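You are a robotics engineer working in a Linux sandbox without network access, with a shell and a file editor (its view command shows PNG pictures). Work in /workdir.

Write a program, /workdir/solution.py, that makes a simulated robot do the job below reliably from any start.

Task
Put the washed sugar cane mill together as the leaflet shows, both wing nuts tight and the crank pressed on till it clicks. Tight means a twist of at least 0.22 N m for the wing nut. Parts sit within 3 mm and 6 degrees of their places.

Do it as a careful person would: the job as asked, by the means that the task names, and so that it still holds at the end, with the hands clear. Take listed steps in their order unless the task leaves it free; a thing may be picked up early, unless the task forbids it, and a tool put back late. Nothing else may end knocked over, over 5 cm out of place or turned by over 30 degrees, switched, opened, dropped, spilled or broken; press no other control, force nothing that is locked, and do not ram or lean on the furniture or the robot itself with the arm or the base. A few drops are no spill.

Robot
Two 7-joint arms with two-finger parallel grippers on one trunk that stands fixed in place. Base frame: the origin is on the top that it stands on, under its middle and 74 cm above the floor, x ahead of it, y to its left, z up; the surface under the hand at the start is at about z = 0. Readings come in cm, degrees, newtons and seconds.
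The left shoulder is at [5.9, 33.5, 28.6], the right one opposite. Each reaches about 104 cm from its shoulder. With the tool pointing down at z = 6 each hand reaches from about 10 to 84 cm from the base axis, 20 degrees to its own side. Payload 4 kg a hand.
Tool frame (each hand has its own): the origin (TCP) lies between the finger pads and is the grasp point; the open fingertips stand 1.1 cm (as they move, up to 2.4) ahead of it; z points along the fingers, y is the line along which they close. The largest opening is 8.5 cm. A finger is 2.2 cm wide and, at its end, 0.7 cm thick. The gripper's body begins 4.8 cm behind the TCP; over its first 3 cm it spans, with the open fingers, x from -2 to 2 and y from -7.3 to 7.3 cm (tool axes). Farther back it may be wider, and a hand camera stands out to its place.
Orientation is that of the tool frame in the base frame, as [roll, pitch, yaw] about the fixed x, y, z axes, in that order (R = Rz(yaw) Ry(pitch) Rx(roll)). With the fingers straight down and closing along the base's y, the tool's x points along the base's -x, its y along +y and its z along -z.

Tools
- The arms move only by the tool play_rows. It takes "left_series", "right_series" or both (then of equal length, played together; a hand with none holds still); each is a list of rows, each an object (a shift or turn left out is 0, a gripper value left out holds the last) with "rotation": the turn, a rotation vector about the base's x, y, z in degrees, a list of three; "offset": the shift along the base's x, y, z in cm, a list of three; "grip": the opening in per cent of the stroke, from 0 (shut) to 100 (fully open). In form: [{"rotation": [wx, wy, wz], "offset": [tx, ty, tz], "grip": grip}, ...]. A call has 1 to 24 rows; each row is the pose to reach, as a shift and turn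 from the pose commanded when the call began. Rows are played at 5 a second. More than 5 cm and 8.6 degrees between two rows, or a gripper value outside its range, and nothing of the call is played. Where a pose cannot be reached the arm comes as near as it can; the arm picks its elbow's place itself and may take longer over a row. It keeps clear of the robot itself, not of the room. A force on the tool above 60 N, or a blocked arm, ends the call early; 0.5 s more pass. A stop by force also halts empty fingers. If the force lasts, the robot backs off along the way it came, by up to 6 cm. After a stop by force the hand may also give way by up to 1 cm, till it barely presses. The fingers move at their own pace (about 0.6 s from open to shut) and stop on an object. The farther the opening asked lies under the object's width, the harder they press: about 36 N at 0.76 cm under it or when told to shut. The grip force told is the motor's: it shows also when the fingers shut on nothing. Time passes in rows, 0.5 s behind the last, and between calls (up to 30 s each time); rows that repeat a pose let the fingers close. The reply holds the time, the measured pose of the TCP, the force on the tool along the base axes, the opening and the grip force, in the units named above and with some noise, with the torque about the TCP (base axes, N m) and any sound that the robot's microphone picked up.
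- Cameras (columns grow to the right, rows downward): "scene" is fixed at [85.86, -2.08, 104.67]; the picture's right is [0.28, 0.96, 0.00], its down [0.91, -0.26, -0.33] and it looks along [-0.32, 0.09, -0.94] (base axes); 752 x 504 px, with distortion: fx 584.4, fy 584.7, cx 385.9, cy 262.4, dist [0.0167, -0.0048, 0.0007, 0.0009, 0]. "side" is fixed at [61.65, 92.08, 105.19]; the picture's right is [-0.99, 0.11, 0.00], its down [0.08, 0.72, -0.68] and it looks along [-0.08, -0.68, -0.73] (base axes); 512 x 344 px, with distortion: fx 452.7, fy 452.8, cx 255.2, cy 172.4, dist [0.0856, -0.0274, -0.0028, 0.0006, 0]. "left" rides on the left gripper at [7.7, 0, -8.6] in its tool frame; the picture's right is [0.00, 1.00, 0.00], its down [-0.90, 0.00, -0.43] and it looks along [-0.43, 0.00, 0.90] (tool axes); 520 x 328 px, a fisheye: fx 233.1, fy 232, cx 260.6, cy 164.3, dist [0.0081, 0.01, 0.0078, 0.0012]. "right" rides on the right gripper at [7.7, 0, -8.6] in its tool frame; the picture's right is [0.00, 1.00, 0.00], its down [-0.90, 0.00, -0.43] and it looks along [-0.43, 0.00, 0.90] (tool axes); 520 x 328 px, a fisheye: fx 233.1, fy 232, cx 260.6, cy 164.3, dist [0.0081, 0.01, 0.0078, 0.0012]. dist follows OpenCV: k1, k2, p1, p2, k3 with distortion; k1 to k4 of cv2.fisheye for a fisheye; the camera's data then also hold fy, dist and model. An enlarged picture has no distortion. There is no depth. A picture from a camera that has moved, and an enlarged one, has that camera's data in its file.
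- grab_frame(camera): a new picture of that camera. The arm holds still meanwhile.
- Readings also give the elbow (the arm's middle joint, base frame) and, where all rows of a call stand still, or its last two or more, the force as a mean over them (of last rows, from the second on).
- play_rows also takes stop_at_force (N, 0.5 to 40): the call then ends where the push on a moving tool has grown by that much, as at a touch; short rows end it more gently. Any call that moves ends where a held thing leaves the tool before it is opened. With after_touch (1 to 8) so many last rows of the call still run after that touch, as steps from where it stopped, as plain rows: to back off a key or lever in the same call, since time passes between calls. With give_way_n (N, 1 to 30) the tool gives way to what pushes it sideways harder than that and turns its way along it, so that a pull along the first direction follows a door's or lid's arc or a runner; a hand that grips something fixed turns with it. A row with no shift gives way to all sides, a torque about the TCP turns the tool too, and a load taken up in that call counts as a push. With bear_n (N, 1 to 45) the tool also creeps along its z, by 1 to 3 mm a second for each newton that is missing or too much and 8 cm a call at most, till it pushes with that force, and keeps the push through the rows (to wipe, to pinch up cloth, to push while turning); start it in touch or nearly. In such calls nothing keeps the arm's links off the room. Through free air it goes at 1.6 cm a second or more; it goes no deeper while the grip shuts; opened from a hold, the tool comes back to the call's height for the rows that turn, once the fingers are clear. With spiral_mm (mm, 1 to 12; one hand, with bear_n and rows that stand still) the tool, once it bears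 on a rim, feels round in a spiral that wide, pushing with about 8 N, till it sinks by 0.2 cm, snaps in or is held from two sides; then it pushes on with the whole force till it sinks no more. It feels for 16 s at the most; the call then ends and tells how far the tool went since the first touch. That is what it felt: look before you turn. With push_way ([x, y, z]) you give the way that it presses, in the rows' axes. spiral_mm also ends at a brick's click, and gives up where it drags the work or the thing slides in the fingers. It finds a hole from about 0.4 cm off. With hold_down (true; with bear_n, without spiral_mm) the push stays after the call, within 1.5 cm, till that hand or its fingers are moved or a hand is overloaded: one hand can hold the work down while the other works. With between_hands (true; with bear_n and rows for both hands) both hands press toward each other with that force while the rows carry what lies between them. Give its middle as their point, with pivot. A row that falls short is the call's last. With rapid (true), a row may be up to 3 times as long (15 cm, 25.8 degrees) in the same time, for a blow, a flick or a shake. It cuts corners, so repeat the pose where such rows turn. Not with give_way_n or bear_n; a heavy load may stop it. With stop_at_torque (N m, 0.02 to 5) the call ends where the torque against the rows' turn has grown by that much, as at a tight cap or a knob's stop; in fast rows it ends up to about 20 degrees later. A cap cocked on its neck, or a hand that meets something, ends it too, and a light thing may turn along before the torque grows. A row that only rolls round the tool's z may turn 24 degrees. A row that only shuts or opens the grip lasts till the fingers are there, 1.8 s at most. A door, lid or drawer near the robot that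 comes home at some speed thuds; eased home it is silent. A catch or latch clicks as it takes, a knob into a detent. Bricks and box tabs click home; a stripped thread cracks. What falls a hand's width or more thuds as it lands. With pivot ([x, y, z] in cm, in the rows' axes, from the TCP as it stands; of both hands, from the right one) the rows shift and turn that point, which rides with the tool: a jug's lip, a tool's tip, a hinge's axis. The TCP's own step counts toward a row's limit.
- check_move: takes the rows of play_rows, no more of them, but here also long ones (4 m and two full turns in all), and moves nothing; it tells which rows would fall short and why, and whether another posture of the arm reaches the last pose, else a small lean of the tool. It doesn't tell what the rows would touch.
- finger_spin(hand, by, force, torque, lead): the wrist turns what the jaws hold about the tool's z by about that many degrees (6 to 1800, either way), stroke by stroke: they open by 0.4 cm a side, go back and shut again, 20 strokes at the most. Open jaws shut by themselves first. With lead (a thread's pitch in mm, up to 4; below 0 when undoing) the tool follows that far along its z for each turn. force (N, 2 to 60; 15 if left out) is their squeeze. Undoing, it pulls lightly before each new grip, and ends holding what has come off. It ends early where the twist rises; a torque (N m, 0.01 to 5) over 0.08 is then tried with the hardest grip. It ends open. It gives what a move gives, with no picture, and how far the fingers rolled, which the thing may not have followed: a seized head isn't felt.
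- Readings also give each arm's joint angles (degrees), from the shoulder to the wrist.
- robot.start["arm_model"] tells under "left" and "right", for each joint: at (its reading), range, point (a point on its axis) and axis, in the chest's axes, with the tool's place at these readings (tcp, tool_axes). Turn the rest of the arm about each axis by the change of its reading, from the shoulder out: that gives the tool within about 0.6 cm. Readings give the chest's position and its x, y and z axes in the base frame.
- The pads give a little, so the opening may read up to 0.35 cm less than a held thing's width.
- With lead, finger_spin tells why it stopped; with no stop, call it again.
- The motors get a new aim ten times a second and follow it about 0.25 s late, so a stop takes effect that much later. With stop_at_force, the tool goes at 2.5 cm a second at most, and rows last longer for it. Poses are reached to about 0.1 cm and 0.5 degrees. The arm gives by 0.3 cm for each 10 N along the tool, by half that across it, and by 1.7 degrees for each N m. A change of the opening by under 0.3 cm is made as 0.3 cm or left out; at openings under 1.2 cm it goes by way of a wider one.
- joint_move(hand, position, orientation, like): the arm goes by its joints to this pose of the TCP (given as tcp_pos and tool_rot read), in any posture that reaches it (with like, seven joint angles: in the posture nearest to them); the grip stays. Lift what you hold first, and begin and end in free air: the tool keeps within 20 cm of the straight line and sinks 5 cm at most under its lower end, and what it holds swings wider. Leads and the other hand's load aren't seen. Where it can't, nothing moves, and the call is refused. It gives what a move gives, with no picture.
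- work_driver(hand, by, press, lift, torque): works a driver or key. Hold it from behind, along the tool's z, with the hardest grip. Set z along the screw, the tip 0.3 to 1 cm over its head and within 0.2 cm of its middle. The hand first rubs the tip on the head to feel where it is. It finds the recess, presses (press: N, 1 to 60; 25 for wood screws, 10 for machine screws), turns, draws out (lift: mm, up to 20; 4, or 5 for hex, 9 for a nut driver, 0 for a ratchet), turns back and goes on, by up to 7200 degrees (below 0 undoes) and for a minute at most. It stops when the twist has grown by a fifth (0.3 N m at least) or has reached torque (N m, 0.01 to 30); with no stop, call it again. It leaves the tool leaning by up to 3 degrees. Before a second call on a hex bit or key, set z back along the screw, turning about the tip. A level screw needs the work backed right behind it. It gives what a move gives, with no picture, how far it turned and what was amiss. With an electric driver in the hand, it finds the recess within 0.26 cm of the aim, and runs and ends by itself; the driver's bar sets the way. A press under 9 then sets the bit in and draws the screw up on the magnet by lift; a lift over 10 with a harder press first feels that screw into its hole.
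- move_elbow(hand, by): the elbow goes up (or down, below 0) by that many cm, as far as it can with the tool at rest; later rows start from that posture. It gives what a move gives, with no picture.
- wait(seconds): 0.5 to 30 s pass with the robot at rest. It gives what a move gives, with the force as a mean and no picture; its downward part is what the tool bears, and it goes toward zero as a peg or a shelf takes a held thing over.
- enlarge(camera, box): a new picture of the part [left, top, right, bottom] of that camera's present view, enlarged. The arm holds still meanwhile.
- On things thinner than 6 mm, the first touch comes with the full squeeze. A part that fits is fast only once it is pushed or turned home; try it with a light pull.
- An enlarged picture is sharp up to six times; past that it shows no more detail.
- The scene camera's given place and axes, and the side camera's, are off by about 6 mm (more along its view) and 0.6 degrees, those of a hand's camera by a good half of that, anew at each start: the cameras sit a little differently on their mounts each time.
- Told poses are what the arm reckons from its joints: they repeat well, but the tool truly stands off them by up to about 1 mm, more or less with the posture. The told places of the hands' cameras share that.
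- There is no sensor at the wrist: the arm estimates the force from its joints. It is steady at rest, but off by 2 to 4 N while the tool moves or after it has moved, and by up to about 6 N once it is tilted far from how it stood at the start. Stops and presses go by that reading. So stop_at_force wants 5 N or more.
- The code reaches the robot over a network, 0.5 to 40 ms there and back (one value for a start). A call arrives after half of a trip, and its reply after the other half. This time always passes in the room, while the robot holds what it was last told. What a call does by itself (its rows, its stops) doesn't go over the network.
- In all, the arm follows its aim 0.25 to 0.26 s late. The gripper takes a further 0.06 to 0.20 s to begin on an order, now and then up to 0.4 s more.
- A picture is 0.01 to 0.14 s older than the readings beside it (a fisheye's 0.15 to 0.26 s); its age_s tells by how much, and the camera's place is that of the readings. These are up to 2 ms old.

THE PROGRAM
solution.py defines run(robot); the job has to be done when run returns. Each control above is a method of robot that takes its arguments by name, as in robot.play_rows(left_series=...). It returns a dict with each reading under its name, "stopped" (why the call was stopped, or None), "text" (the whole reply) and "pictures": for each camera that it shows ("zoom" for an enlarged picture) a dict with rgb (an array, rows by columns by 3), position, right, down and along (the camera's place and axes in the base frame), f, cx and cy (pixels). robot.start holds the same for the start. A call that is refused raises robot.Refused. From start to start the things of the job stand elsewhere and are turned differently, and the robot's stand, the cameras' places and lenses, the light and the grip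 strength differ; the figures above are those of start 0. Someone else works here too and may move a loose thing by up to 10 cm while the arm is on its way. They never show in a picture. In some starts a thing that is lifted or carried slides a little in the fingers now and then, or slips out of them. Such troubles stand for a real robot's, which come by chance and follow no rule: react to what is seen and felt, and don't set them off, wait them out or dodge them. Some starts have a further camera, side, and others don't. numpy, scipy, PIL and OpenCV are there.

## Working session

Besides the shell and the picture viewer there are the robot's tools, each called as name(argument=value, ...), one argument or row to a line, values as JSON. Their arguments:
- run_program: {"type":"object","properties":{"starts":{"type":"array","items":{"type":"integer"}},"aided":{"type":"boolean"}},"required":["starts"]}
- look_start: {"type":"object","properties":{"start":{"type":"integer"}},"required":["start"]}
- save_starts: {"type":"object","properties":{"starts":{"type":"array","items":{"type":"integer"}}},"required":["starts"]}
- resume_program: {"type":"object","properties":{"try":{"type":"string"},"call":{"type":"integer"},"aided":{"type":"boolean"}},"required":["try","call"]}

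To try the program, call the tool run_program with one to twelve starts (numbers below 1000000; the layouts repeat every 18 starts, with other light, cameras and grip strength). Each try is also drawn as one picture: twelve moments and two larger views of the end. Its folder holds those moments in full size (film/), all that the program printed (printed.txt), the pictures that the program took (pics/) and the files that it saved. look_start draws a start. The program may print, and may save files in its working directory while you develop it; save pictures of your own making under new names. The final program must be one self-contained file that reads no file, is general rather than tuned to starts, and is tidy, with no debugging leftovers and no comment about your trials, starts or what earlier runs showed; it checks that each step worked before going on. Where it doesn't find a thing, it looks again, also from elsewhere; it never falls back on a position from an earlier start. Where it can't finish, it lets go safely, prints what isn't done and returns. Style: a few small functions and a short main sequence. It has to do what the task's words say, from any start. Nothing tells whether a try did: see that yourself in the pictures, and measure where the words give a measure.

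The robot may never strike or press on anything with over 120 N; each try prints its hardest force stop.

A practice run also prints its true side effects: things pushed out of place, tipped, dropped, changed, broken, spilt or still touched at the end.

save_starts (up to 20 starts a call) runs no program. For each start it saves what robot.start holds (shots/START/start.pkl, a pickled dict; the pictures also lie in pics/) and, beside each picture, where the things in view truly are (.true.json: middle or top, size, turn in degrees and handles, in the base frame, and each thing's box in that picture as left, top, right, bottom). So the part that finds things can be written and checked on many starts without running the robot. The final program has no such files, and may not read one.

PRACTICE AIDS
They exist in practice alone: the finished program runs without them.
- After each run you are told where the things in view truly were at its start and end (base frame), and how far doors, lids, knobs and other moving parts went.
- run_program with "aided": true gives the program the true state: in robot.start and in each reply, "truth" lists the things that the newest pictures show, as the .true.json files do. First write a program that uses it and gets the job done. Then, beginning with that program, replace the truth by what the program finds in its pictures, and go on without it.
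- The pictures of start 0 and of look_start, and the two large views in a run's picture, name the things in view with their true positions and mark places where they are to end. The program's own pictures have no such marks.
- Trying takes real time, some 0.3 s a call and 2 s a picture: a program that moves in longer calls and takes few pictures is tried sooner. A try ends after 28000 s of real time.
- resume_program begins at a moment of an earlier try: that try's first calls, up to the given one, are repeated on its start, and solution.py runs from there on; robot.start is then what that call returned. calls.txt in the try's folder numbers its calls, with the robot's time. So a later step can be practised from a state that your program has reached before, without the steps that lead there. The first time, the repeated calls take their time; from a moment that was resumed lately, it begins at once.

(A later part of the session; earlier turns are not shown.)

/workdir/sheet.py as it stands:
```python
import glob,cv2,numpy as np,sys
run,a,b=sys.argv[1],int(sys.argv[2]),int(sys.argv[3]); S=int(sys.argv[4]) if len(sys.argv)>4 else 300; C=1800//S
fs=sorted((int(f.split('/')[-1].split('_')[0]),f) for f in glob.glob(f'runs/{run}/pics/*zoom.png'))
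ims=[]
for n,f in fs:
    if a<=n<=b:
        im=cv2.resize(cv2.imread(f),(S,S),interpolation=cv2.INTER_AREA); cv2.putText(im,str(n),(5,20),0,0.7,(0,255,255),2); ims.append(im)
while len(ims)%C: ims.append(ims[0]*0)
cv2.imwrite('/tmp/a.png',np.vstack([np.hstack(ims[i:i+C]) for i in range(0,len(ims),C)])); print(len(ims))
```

View /tmp/a.png

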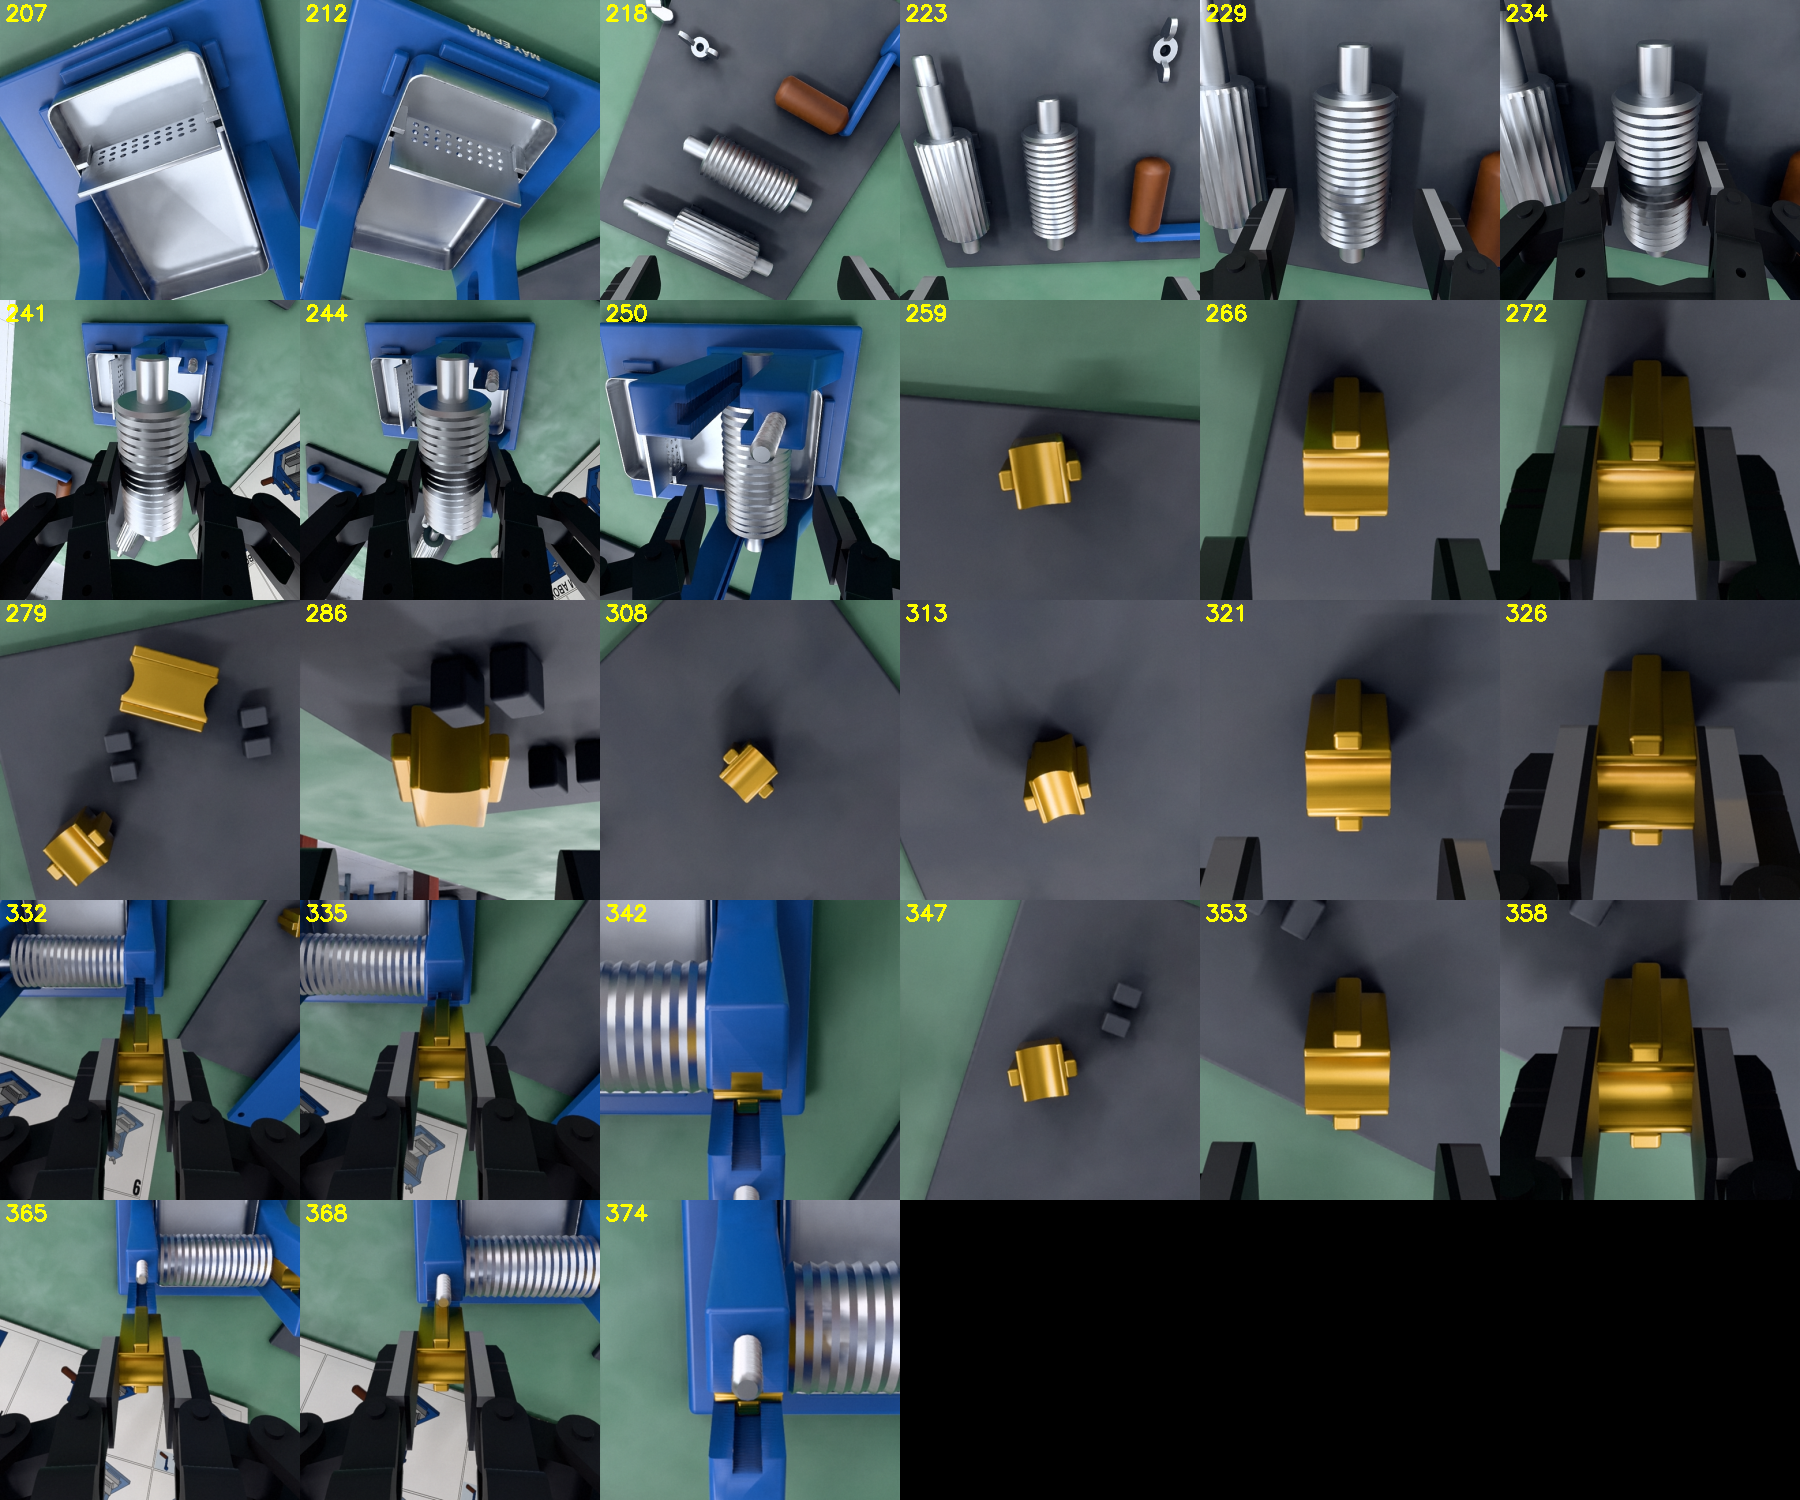

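```bash
cd /workdir && sed -n 1460,1700p solution.py; sed -n 1868,2000p solution.py
```

```text
ON_TABLE, OVER_MILL = 1.1, 16.5


def ribs_seen(pictures, pose):
    """How much the pictures vary along the side walls of a pan at this pose, where its ribs would be."""
    lines = apply(pose, [[(side * x, y, z) for y in np.linspace(-4.3, -2.7, 33)]
                         for side, x, z in itertools.product(SIDES, (3.4, 3.6, 3.8), (1.0, 1.6, 2.2))])
    profiles = [cv2.remap(picture.layers, picture.project(lines).astype(np.float32), None, cv2.INTER_LINEAR,
                          borderMode=cv2.BORDER_REPLICATE)[..., 0] for picture in pictures]
    return np.abs(np.diff(profiles)).sum()


def inspect(bench, thing, spot):
    """Looks closely for the thing at a spot; from two sides, unless it clearly rests as usual. Returns the pictures."""
    size, middle, pictures, blind = thing.shape.radius, np.r_[spot[:2], bench.level(spot) + 1.5], [], []
    for _ in range(2):
        arm = view(bench, middle, 19 + 0.8 * size, pictures, blind)
        pictures.append(arm.look(middle + (size + 2) * CUBE * [1, 1, 0]))
        merit, share, pose = sighting(bench, pictures, thing.kind, [middle * [1, 1, 0]], 3, thing)
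        blind = edge_on(thing.kind, pose)
        if pose is NOWHERE or share > 0.66 and not blind:
            break
    if share < (0.6 if merit < 1.3 else 0.3):
        raise Trouble(f'the {thing.kind.name} is not there')
    if thing.kind is PAN:
        pose = max(pose, pose @ turn(Z * 180), key=functools.partial(ribs_seen, pictures))
    thing.pose = pose
    return pictures


def guesses(bench, thing):
    """Spots where the thing may be: where it was, then what wide views show near there, from afar and all over."""
    def shown(picture, spots, cell):
        merit, _, pose = sighting(bench, [picture], thing.kind, spots, cell, thing)
        return [thing.kind.middle(pose)] if merit > 1.0 else []

    def near(spot):
        try:
            return shown(view(bench, spot * [1, 1, 0], 30).look(), table_spots(bench, 7, spot, 14), 4.5)
        except Trouble:
            return []

    if thing.pose is not NOWHERE:
        yield thing.middle
        yield from near(thing.middle)
    for arm in bench.arms:
        park(bench, arm)
    yield from shown(scene_picture(bench), table_spots(bench, 16), 10)
    for spot in (*(board.middle for board in bench.all_of(*BOARDS)), *table_spots(bench, 26, reach=55)):
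        yield from near(spot)


def locate(bench, thing):
    """Finds a loose thing exactly. Returns close pictures of it."""
    for spot in guesses(bench, thing):
        with contextlib.suppress(Trouble):
            return inspect(bench, thing, spot)
    thing.pose = NOWHERE
    raise Missing(f'the {thing.kind.name} is not to be seen')


def overreaches(bench, arm, tool):
    """Whether the arm would pass its limits, or lean on something, on its last stretch to this pose of the tool."""
    return any(arm.slack(pose) < -4 or clearance(arm.body(pose, 0)[:2], bench.placed(), 0.0) < -0.3
               for pose in (tool @ shift(z=-STAND_OFF), tool))


def grasp(bench, arm, thing, pose, grip, pictures=()):
    """Shuts the fingers on the thing, which has about this pose; the pictures show it from elsewhere.

    Returns by how much the thing is rolled from the pose that the grip is made for.
    """
    arm.set_width(grip.opening)
    go(bench, arm, pose @ grip.pose @ shift(z=-STAND_OFF))
    pictures = [*pictures, arm.look(around(thing.corners, 0.7))]
    level, screens = thing.kind.level(thing.pose), bench.placed(thing)
    starts = thing.pose, level @ inv(thing.pose) @ level
    rough, _ = max((at_rest(pictures, thing.kind, start, screens, 0.6) for start in starts), key=lambda pair: pair[1])
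    thing.pose, share = at_rest(pictures[-1:], thing.kind, rough, screens, 0.15)
    if share < 0.35:
        raise Trouble(f'the {thing.kind.name} has moved')
    tool = thing.kind.nearest(thing.pose, pose) @ grip.pose
    tool = shift(z=max(0, bench.level(tool[:3, 3]) - 0.05 - lowest(*gripper(tool, grip.width)[0])) - grip.press) @ tool
    if overreaches(bench, arm, tool):
        bench.misses.append(pose @ grip.pose)
        raise Trouble(f'the {thing.kind.name} is out of reach this way')
    arm.slide(tool @ shift(z=-STAND_OFF))
    arm.slide(tool, stop_at_force=7)
    arrived = gap(arm.pose, tool)[0] < 0.35
    if arrived:
        arm.set_width(grip.shut)
    if not arrived or not grip.fits(arm.width):
        bench.misses.append(tool)
        arm.set_width(grip.opening)
        arm.slide(tool @ shift(z=-STAND_OFF))
        raise Trouble(f'the {thing.kind.name} is not between the fingers' if arrived else 'something is in the way')
    rolled = inv(thing.kind.level(thing.pose)) @ thing.pose
    arm.hold(thing, grip, inv(grip.pose) @ rolled)
    return rolled


def lift(bench, arm):
    """Lifts the held thing off what it stands on, or out of the mill."""
    pose = arm.pose @ arm.in_hand
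    rise = (OVER_MILL - lowest(arm.held.shape, pose)) * bench.over_mill(arm.held.kind.middle(pose))
    arm.slide(shift(z=max(rise, 3)) @ arm.pose, 1.0)


def take(bench, arm, thing, carry, pictures):
    """Picks the thing up. Returns the pose that it will have at the end of the carry."""
    rolled = grasp(bench, arm, thing, carry.start, carry.grip, pictures)
    if carry.grip.final:
        see_gripped(bench, arm, arm.look(around(thing.corners, 0.5)))
    lift(bench, arm)
    return carry.end @ rolled


def fit_held(bench, arm, picture, spread, doubt, angle=0):
    """Like refine, for the held thing: it moves between the pads, from a start that is turned there by angle."""
    thing, tool = arm.held, arm.pose
    pads = axes(apply(tool, (0, 0, fingertip(arm.width) - 0.7)), tool[:3, 1], Z - tool[:3, 1] * tool[2, 1])
    start = moved(thing.shape, tool @ arm.bias @ arm.in_hand, np.r_[0, 0, 0, Y * angle], pads)
    level, down, swing = spread
    return refine([picture], thing.shape, start, [level, 0.03, down, 0.2, swing, 0.2], bench.placed(), doubt, pads)


def see_gripped(bench, arm, picture):
    """Learns how the thing sits in the fingers while it still stands at a known height, and so by how much it
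    looks farther from the camera than it is."""
    thing = arm.held
    seen, share = fit_held(bench, arm, picture, (0.15, 0.15, 0.2), 0.3)
    if share < 0.25:
        raise Trouble(f'the {thing.kind.name} sits askew in the fingers')
    sight = thing.kind.middle(seen) - picture.pose[:3, 3]
    arm.bias = shift(*sight @ arm.pose[:3, :3] * (thing.kind.middle(seen) - thing.middle)[2] / min(sight[2], -5))
    arm.in_hand = inv(arm.pose @ arm.bias) @ seen


def see_held(bench, arm, picture):
    """Corrects where the held thing sits in the fingers. The more it would have slid, the clearer that has to show."""
    fits = [fit_held(bench, arm, picture, spread, doubt)
            for spread, doubt in (((0.02, 0.02, 0.2), 0.6), ((0.02, 0.5, 2), 1.2), ((0.5, 0.5, 8), 1.2))]
    if max(share for _, share in fits) < 0.45:
        fits += [fit_held(bench, arm, picture, (0.5, 0.5, 8), 1.2, angle) for angle in range(-75, 76, 10)]
    seen, share = fits[np.argmax([share - (0, 0.03, 0.15)[min(k, 2)] for k, (_, share) in enumerate(fits)])]
    arm.in_hand = inv(arm.pose @ arm.bias) @ seen
    arm.held.pose = arm.pose @ arm.in_hand
    if share < 0.25:
        raise Trouble(f'the {arm.held.kind.name} sits askew in the fingers')


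def bring(arm, pose):
    """The pose of the tool that puts the held thing at this pose."""
    return pose @ inv(arm.in_hand)


def let_go(bench, arm):
    """Opens the fingers, if they hold anything, and draws them back."""
    if arm.held:
        arm.held.pose, arm.held = arm.pose @ arm.in_hand, None
        bench.set_frame(bench.frame.pose)
        arm.set_width(max(arm.grip.opening, arm.width + 0.6))
        arm.slide(arm.pose @ shift(z=-STAND_OFF), 1.5)


def set_down(bench, arm, pose):
    """Stands the held thing on the table."""
    go(bench, arm, bring(arm, shift(z=2.0) @ pose))
    if not arm.slide(bring(arm, shift(z=0.4) @ pose), 0.4, stop_at_force=6):
        arm.slide(bring(arm, shift(z=-0.1) @ pose), 0.1, stop_at_force=6)
    let_go(bench, arm)


def stand_up(bench, arm, nut, carry, pictures):
    """Tips a lying nut up in its place. The hold on its wing tips is poor, so it stays low."""
    grasp(bench, arm, nut, carry.start, carry.grip, pictures)
    lying = shift(z=bench.level(nut.middle)) @ grounded(nut.shape, NUT.nearest(nut.pose, carry.start))
    way = [step @ inv(lying) @ arm.pose for step in tipping(lying, lying @ inv(carry.start) @ carry.end)]
    arm.follow([shift(z=0.35) @ pose for pose in (arm.pose, *way[:-1])] + [shift(z=0.12) @ way[-1]])
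    let_go(bench, arm)


def hand_over(bench, giver, pose, carry):
    """Holds the thing out at this pose, and takes it with the other hand for that carry. Returns that arm."""
    taker, thing, grip = bench.other(giver), giver.held, carry.grip
    go(bench, giver, bring(giver, pose))
    tool = giver.pose @ shift(z=-0.1) @ giver.in_hand @ inv(pose) @ carry.start @ grip.pose
    taker.set_width(grip.opening)
    travel(bench, taker, tool @ shift(z=-STAND_OFF))
    if not taker.slide(tool, stop_at_force=7):
        taker.set_width(grip.shut)
    if not grip.fits(taker.width):
        taker.set_width(grip.opening)
        taker.slide(tool @ shift(z=-STAND_OFF))
        raise Trouble(f'the {thing.kind.name} does not pass from hand to hand')
    giver.held = None
    taker.hold(thing, grip, inv(grip.pose))
    giver.set_width(giver.grip.opening)
    giver.slide(giver.pose @ shift(z=-STAND_OFF), 1.5)
    return taker


def put_aside(bench, arm, elsewhere=False):
    """Stands the held thing on the place of the table that it came from or else on a bare one."""
    thing, kind = arm.held, arm.held.kind
    rolled = inv(kind.level(arm.taken_from)) @ arm.taken_from
    grip = Grip(rolled @ inv(arm.in_hand), arm.width)
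    hanging = DOWN @ inv(grip.pose)
    hanging = shift(z=-min(lowest(thing.shape, hanging), lowest(*gripper(DOWN, arm.width)[0]))) @ hanging

    def places(rests, size):
        poses = [shift(*spot) @ turn(Z * yaw) @ rest for spot in free_spots(bench, thing, arm, arm, size)
                 for yaw in range(0, 360, 30) for rest in rests]
        return [pose for pose in poses if clearance([(thing.shape, shift(z=0.3) @ pose)], bench.placed(), 0.2) >= 0.2]

    back = [kind.level(arm.taken_from)] if lowest(thing.shape, arm.taken_from) < ON_TABLE and not elsewhere else []
    for poses in (back, places(kind.stands, 1), places(kind.stands, 0.5), places([hanging], 0.5)):
        costs = [awkwardness(bench, arm, thing, pose, grip) for pose in poses]
        if min(costs, default=np.inf) < np.inf:
            return set_down(bench, arm, poses[np.argmin(costs)] @ rolled)
    raise Trouble(f'there is no place for the {kind.name}')


# ---------------------------------------------------------------- fitting the parts

# The places of the parts in the frame's axes, in the leaflet's order; a nut's is where its thread begins.
SEATS = {PAN: [shift(0, PAN_Y, 1.4)], SIEVE: [shift(0, PAN_Y - 3.5, 1.8)], LOWER: [shift(0, AXIS_Y, 6.35)],
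         BLOCK: [shift(side * POST_X, AXIS_Y, 8.45) for side in SIDES], DRIVE: [shift(0, AXIS_Y, 10.55)],
         PLATE: [shift(0, AXIS_Y, 13.0)], NUT: [shift(*stud, 14.4) for stud in STUDS],
         CRANK: [shift(7.17, AXIS_Y, 10.55)]}
# The turns at its seat among which a part may be put in.
TURNS = {NUT: [Z * angle for angle in range(0, 180, 10)], CRANK: [X * angle for angle in (90, 105, -45, -30, -60)]}
# The heights over its seat at which a part is lined up anew; it is lowered to the last one.
HEIGHTS = {PAN: (12.5, 1.3, 0), SIEVE: (2.6, 0), LOWER: (8.0, 0), BLOCK: (6.6, 4.2), DRIVE: (3.8, 0), PLATE: (2.7, 0),
           NUT: (1.3, 0), CRANK: (0,)}
NUT_HOME = 13.8
TIGHT = 0.4


def see_frame(bench, arm, picture):
        arm.set_width(0)
    raise Trouble('the wing nut does not get tight')


def free_seats(bench, kind):
    """The places in the frame's axes that a part of this kind may still take, with all the turns allowed there."""
    taken = [other.seat for other in bench.all_of(kind) if other.seat is not None]
    return [seat @ turn(rotvec) for seat in SEATS[kind] for rotvec in TURNS.get(kind, [UPRIGHT])
            if all(gap(seat, other)[0] > 2 for other in taken)]


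def in_slot(offset):
    """Whether a sieve seen so far off its seat stands between the pan's ribs. It mirrors the pan, so its distance
    and its lean show only roughly."""
    miss, askew = np.abs(SIEVE.middle(offset) - SIEVE.shape.centre), tilt_of(np.abs(offset[:3, 0]), X)
    return (miss < (1.1, 0.45, 1.1)).all() and askew < 6 and tilt_of(offset[:3, 2], Z) < 15


def find_on_mill(bench, thing):
    """Looks for a part in its nearest free seat, or askew over it. Returns close pictures of it, or None."""
    kind, frame, seats = thing.kind, bench.frame.pose, free_seats(bench, thing.kind)
    place = frame @ min(seats, key=lambda seat: gap(frame @ seat, thing.pose)[0])
    seats = [seat for seat in seats if gap(frame @ seat, place)[0] < 1]
    middle, corners, blind = kind.middle(place), around(apply(place, thing.shape.corners), 2), edge_on(kind, place)
    pictures = [view(bench, middle, 24, [], blind).look(corners)]
    thing.seat = None if blind else seen_in(bench, thing, seats, pictures[0])
    if thing.seat is None:
        pictures.append(view(bench, middle, 24, pictures, blind).look(corners))
        starts = [shift(z=rise) @ place @ moved(thing.shape, np.eye(4), np.r_[0, 0, 0, tilt])
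                  for rise in (-0.5, 1, 2.5, 4.5) for tilt in (UPRIGHT, X * 25, X * -25, Y * 20, Y * -20)]
        fits = [leaning(pictures, kind, start, bench.placed(thing), 1.0) for start in starts]
        pose, share = max(fits, key=lambda result: result[1])
        likely = [seen for seen, confirmed in fits if confirmed > max(share - 0.15, 0.4)]
        if kind is SIEVE and any(in_slot(inv(place) @ seen) for seen in likely):
            thing.seat = seats[0]
        elif share < 0.5:
            thing.pose = grounded(thing.shape, thing.pose)
            return None
        thing.pose = pose
    bench.set_frame(frame)
    return pictures


def fit_part(bench, thing):
    """Carries a part to a free seat, by way of the table where it needs another grip."""
    kind, above = thing.kind, shift(z=HEIGHTS[thing.kind][-1])
    fitters = [arm for arm in bench.arms if kind is not CRANK or arm.outward * bench.frame.pose[1, 0] >= 0]
    for _ in range(8):
        if thing.seat is None:
            fallen = thing.pose is NOWHERE or bench.over_mill(thing.middle)
            pictures = fallen and find_on_mill(bench, thing) or locate(bench, thing)
        if thing.seat is not None:
            return
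        goals = [bench.frame.pose @ above @ seat for seat in free_seats(bench, kind)]
        arm, carry, final = plan(bench, thing, goals, fitters)
        if carry.grip in WING_TIPS:
            stand_up(bench, arm, thing, carry, pictures)
            continue
        end = take(bench, arm, thing, carry, pictures)
        if carry.onward:
            arm, end = hand_over(bench, arm, end, carry.onward), carry.onward.end
        seat = inv(bench.frame.pose @ above) @ end
        if carry.end is NOWHERE or kind is not SIEVE and lowest(thing.shape, arm.taken_from) > ON_TABLE:
            put_aside(bench, arm, elsewhere=True)
        elif not final:
            set_down(bench, arm, end)
        elif kind is CRANK:
            return press_on(bench, arm, seat)
        elif lower_in(bench, arm, seat):
            return
    raise Trouble(f'the {kind.name} does not come to sit in its place')


# ---------------------------------------------------------------- the job

def set_in_order(bench):
    """Lets go of the mill, puts loose parts that the hands hold aside, and finds the frame if it has moved."""
    loose = [arm for arm in bench.arms if arm.held and arm.held.seat is None]
    for arm in loose:
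        arm.call('wait', seconds=0.5)
        if bench.other(arm).held:
            arm.slide(shift(*3 * bench.frame.pose[:3, 0]) @ arm.pose, 0.5)
        lift(bench, arm)
    for arm in bench.arms:
        if arm not in loose:
            let_go(bench, arm)
    for arm in loose:
        put_aside(bench, arm)
    if bench.frame_moved:
        find_frame(bench)


def attempt(bench, tries, step, *arguments):
    """Does a step, setting things in order and trying again when it goes wrong. A vain search counts fourfold."""
    while tries > 0:
        try:
            set_in_order(bench)
            return step(bench, *arguments)
        except Exception as trouble:
            print(f'{step.__name__}: {trouble}')
            tries -= 4 if isinstance(trouble, Missing) else 1
    raise Trouble(f'{step.__name__} keeps failing')


def withdraw(bench, arm):
    """Takes the hand clear. What it can't put aside, it lowers till it touches and leaves there."""
    try:
        attempt(bench, 2, park, arm)
    except Trouble:
        with contextlib.suppress(Trouble, bench.robot.Refused):
            if arm.held:
                arm.slide(shift(z=-arm.pose[2, 3]) @ arm.pose, 0.5, stop_at_force=6)
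                let_go(bench, arm)
            arm.slide(raised(arm.pose, 30), stop_at_force=10)


def run(robot):
    bench = Bench(robot)
    to_do = [(step, kind, k) for kind, seats in SEATS.items() for k in range(len(seats))
             for step in ((fit_part, tighten) if kind is NUT else (fit_part,))]
    try:
        for doubtful in attempt(bench, 3, survey):
            attempt(bench, 5, locate, doubtful)
        while to_do:
            step, kind, k = to_do[0]
            attempt(bench, 15, step, bench.all_of(kind)[k])
            to_do.pop(0)
        print('The mill is put together: both wing nuts are tight and the crank has clicked on.')
    except Trouble as trouble:
        left = ', '.join(f'{step.__name__} ({kind.name})' for step, kind, _ in to_do)
        print(f'Stopped, as {trouble}. Not done: {left}')
    for arm in bench.arms:
        withdraw(bench, arm)
```

```bash
cd /workdir && awk '$2>690 && $2<1480' runs/066_start203/calls.txt | grep -n enlarge | cut -c1-60 | tr '\n' ';'; ls runs/066_start203/pics | grep zoom.png | sort -n | tr '\n' ' '
```

```text
6:389 696.7 s enlarge;15:398 715.3 s enlarge;20:403 721.1 s enlarge;28:411 767.7 s enlarge;36:419 784.4 s enlarge;41:424 789.9 s enlarge;49:432 834.7 s enlarge;57:440 850.3 s enlarge;62:445 855.8 s enlarge;70:453 899.4 s enlarge;78:461 916.4 s enlarge;83:466 922.1 s enlarge;91:474 964.5 s enlarge;99:482 981.6 s enlarge;105:488 988.9 s enlarge;113:496 1033.6 s enlarge;121:504 1050.7 s enlarge;126:509 1056.3 s enlarge;134:517 1099.9 s enlarge;142:525 1117.2 s enlarge;147:530 1122.8 s enlarge;155:538 1168.0 s enlarge;163:546 1183.8 s enlarge;168:551 1189.2 s enlarge;176:559 1231.7 s enlarge;184:567 1248.8 s enlarge;189:572 1254.2 s enlarge;197:580 1296.4 s enlarge;205:588 1314.8 s enlarge;210:593 1320.5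 s enlarge;218:601 1365.8 s enlarge;226:609 1380.5 s enlarge;231:614 1386.0 s enlarge;239:622 1428.7 s enlarge;247:630 1445.9 s enlarge;252:635 1451.3 s enlarge;007_zoom.png 008_zoom.png 009_zoom.png 010_zoom.png 011_zoom.png 012_zoom.png 013_zoom.png 014_zoom.png 015_zoom.png 020_zoom.png 030_zoom.png 035_zoom.png 041_zoom.png 045_zoom.png 055_zoom.png 061_zoom.png 069_zoom.png 073_zoom.png 079_zoom.png 088_zoom.png 097_zoom.png 102_zoom.png 111_zoom.png 117_zoom.png 123_zoom.png 132_zoom.png 136_zoom.png 139_zoom.png 144_zoom.png 147_zoom.png 151_zoom.png 164_zoom.png 174_zoom.png 179_zoom.png 186_zoom.png 191_zoom.png 197_zoom.png 200_zoom.png 212_zoom.png 217_zoom.png 223_zoom.png 228_zoom.png 236_zoom.png 241_zoom.png 250_zoom.png 253_zoom.png 259_zoom.png 269_zoom.png 274_zoom.png 280_zoom.png 287_zoom.png 292_zoom.png 297_zoom.png 303_zoom.png 310_zoom.png 327_zoom.png 332_zoom.png 339_zoom.png 359_zoom.png 365_zoom.png 370_zoom.png 375_zoom.png 378_zoom.png 385_zoom.png 390_zoom.png 395_zoom.png 403_zoom.png 408_zoom.png 414_zoom.png 420_zoom.png 431_zoom.png 441_zoom.png 446_zoom.png 455_zoom.png 463_zoom.png 468_zoom.png 477_zoom.png 485_zoom.png 490_zoom.png 499_zoom.png 507_zoom.png 512_zoom.png 521_zoom.png 529_zoom.png 535_zoom.png 544_zoom.png 552_zoom.png 557_zoom.png 566_zoom.png 574_zoom.png 579_zoom.png 588_zoom.png 596_zoom.png 601_zoom.png 610_zoom.png 618_zoom.png 623_zoom.png 632_zoom.png 640_zoom.png 645_zoom.png 654_zoom.png 662_zoom.png 667_zoom.png 676_zoom.png 684_zoom.png 689_zoom.png 696_zoom.png 713_zoom.png 718_zoom.png 738_zoom.png 744_zoom.png 749_zoom.png 755_zoom.png 758_zoom.png 764_zoom.png 771_zoom.png 776_zoom.png 782_zoom.png 787_zoom.png 793_zoom.png 796_zoom.png 802_zoom.png 809_zoom.png 814_zoom.png 820_zoom.png 827_zoom.png 830_zoom.png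 836_zoom.png 843_zoom.png 850_zoom.png 861_zoom.png 866_zoom.png 873_zoom.png 883_zoom.png 888_zoom.png 893_zoom.png 899_zoom.png 902_zoom.png 908_zoom.png 913_zoom.png 1011_zoom.png 1016_zoom.png 1026_zoom.png 1039_zoom.png 1046_zoom.png 1051_zoom.png 1059_zoom.png 1064_zoom.png 1070_zoom.png 1075_zoom.png 1080_zoom.png 1086_zoom.png 1089_zoom.png 1095_zoom.png 1100_zoom.png 1203_zoom.png 1208_zoom.png 1214_zoom.png 1219_zoom.png 1224_zoom.png 1227_zoom.png 1236_zoom.png 1239_zoom.png 
```

```bash
cd /workdir && python3 sheet.py 066_start203 385 744 225; sed -n 566,700p solution.py
```

```text
48
        return offset, np.clip((b - 0.02) / 0.06, 0, 1) * (merit[row, best] > 0)


def fit(scene, spread, reaches, start=0.0):
    """Finds the numbers that lay shapes on the edges in pictures.

    scene(numbers) lists (picture, camera pose, shape, shape pose, screens); spread holds the expected
    size of each number. Returns the numbers and, for each entry, the share of edges that it confirms.
    """
    spread = np.asarray(spread, float)
    scaled = start / spread
    for reach in reaches:
        found = []
        for picture, camera, shape, pose, screens in scene(scaled * spread):
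            back = picture.pose @ inv(camera)
            points, pixels, normals, weights = picture.edges(shape, back @ pose, screens)
            offset, clear = picture.match(pixels, normals, reach) if len(points) else (weights, weights)
            found.append((points, normals, (pixels * normals).sum(1) + offset, weights, clear))
        weights, clear = (np.concatenate([entry[k] for entry in found]) for k in (3, 4))

        def misses(trial):
            return np.concatenate([(picture.project(apply(pose, points), camera) * normals).sum(1) - goal
                                   for (picture, camera, _, pose, _), (points, normals, goal, _, _)
                                   in zip(scene(trial * spread), found)])

        left = misses(scaled)
        slopes = np.array([misses(scaled + step) - left for step in np.eye(len(spread)) * 0.01]).T * 100
        for width in np.maximum(0.7, reach * np.array([1.0, 0.6, 0.4, 0.3, 0.3])):
            trust = weights * clear / (1 + (left / width) ** 2) ** 2 / (width + 1) ** 2
            step = -np.linalg.solve(slopes.T @ (slopes * trust[:, None]) + np.eye(len(spread)),
                                    slopes.T @ (trust * left) + scaled)
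            scaled, left = scaled + step, left + slopes @ step
    ends = np.cumsum([len(entry[0]) for entry in found])[:-1]
    confirmed = np.split(weights * clear / (1 + (left / 1.5) ** 4), ends)
    return scaled * spread, [part.sum() / (whole.sum() + 8) for part, whole in zip(confirmed, np.split(weights, ends))]


def moved(shape, pose, six, pivot=None):
    """The pose shifted along the axes of the pivot and turned about them; by default it is the shape's middle."""
    pivot = shift(*apply(pose, shape.centre)) if pivot is None else pivot
    return pivot @ nudge(six) @ inv(pivot) @ pose


def refine(pictures, shape, pose, spread, screens, doubt, pivot=None):
    """The pose, within about doubt cm of the given one, at which the shape best fits the pictures.

    Also returns the share of its edges that the worst of the pictures confirms.
    """
    middle, corners, results = apply(pose, shape.centre), apply(pose, shape.corners), []
    pictures = [picture.cropped(corners, (2 + 4 * doubt) / picture.grain(middle)) for picture in pictures]
    finest = min(picture.grain(middle) for picture in pictures)
    levels = [[picture.shrunk(picture.grain(middle) / grain) for picture in pictures]
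              for grain in (*[doubt / k for k in (4, 10, 25) if doubt / k > 1.4 * finest], finest)]
    for first in range(min(2, len(levels))):
        six = np.zeros(6)
        for level in levels[first:]:
            six, shares = fit(lambda n: [(p, p.pose, shape, moved(shape, pose, n, pivot), screens) for p in level],
                              spread, (5, 4, 3, 2), six)
        results.append((moved(shape, pose, six, pivot), min(shares)))
    return max(results, key=lambda result: result[1])


def at_rest(pictures, kind, pose, screens, doubt):
    """Like refine, for a thing that rests on the table or on a board."""
    roll, way = kind.wobble, X
    if kind.can_roll(pose):
        roll, way = 12, pose[:3, :3] @ kind.rolls
    spread = [doubt, doubt, 0.02 + 0.05 * kind.wobble, roll, kind.wobble, 5]
    return refine(pictures, kind.shape, pose, spread, screens, doubt, axes(kind.middle(pose), np.cross(Z, way), Z))


def leaning(pictures, kind, pose, screens, doubt):
    """Like refine, for a thing that may lean on something."""
    return refine(pictures, kind.shape, pose, [doubt, doubt, 0.6, 12, 12, 8], screens, doubt + 0.3)


# ---------------------------------------------------------------- searching pictures for shapes

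class Clues:
    """Small maps, from 0 to 250, of a picture's edges in eight directions, a kind's colours and what is hidden."""

    def __init__(self, picture, kind, area, cell, hidden):
        scale = min(1.0, picture.grain(area) * 20 / kind.shape.radius)
        self.picture, self.kind = picture.shrunk(scale), kind
        self.half = int(cell / self.picture.grain(area)) + 1
        free, colour = (cv2.resize(mask.astype(np.float32), None, fx=scale, fy=scale, interpolation=cv2.INTER_AREA)
                        for mask in (~hidden, sum(picture.colours[name] for name in kind.colours) * ~hidden))
        xx, xy, yy = (np.einsum('ijk,ijk->ij', *pair) for pair in itertools.combinations_with_replacement(
            [cv2.Sobel(self.picture.layers, cv2.CV_32F, *order, scale=0.25) for order in ((1, 0), (0, 1))], 2))
        side = 2 * self.half + 1
        maps = np.zeros((10, *np.add(free.shape, 2 * side)), np.uint8)
        maps[9] = 250
        inner = maps[:, side:-side, side:-side]
        inner[8], inner[9] = 250 * colour + 0.5, 250 * (1 - free) + 0.5
        for k, angle in enumerate(np.arange(8, dtype=np.float32) * np.pi / 4):
            more = (xx - yy) / 2 * np.cos(angle) + xy * np.sin(angle)
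            across, along = (np.sqrt(np.abs((xx + yy) / 2 + sign * more)) for sign in (1, -1))
            edge = np.clip((across - 1.2 * along - 0.015) / 0.06, 0, 1) * free
            inner[k] = 250 * cv2.GaussianBlur(edge, (0, 0), 0.8) + 0.5
        self.windows = np.lib.stride_tricks.sliding_window_view(maps, (side, side), (1, 2))

    def mean(self, layer, pixels):
        """The mean of a map over the pixels, for every shift of them within the cell."""
        column, row = np.clip(pixels.round().astype(int) + self.half + 1, 0, np.array(self.windows.shape[2:0:-1]) - 1).T
        return self.windows[layer, row, column].sum(0, np.uint16) / np.float32(250 * max(len(row), 1))

    def likeness(self, pose, top):
        """How like the thing the picture is, for every shift from this pose within the cell."""
        picture, shape = self.picture, self.kind.shape
        pixels, normals = picture.outline(shape, pose, 70)[1:3]
        direction = np.round(np.arctan2(normals[:, 1], normals[:, 0]) * 8 / np.pi).astype(int) % 8
        around = np.vstack([pixels + 2.5 * normals, pixels - 2.5 * normals])
        eye, far = (apply(inv(pose), p) for p in (picture.pose[:3, 3], picture.on_level(around, -20.0)))
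        around = around[shape.entry(eye, far, picture.grain(pose[:3, 3])) > 1]
        inside = picture.project(apply(pose, top))
        seen = 1 - 0.6 * self.mean(9, inside)
        filled = self.mean(8, inside) - 1.3 * self.mean(8, around)
        return filled * (0.5 * seen + self.mean(direction, pixels)) / seen ** 2

    def best_shift(self, pose, top):
        likeness, middle = self.likeness(pose, top), self.kind.middle(pose)
        peak = np.unravel_index(likeness.argmax(), likeness.shape)
        there = self.picture.on_level(self.picture.project(middle) + peak[::-1] - self.half, middle[2])
        return likeness[peak], shift(*(there - middle)) @ pose

    def search(self, spots, rests, count):
        """The likeliest rough poses of the thing near the spots, in any of these rests and turned any way."""
        kind, best, least = self.kind, [], 0.1 * min(self.half, 15) ** 2
        spots = [spot for spot in spots if self.mean(8, self.picture.project([spot])).sum() > least]
        hits = [self.best_shift(shift(*spot) @ turn(Z * yaw) @ rest, top)
                for rest in rests for top in [kind.shape.top(rest)] for spot in spots for yaw in range(0, 360, 8)]
        for likeness, pose in sorted(hits, key=lambda hit: -hit[0])[:200]:
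            new = not any(within(kind.gap(pose, other), 0.2 * kind.shape.radius, 15) for other in best)
            if new and likeness > 0.15 and len(best) < count:
                best.append(pose)
```

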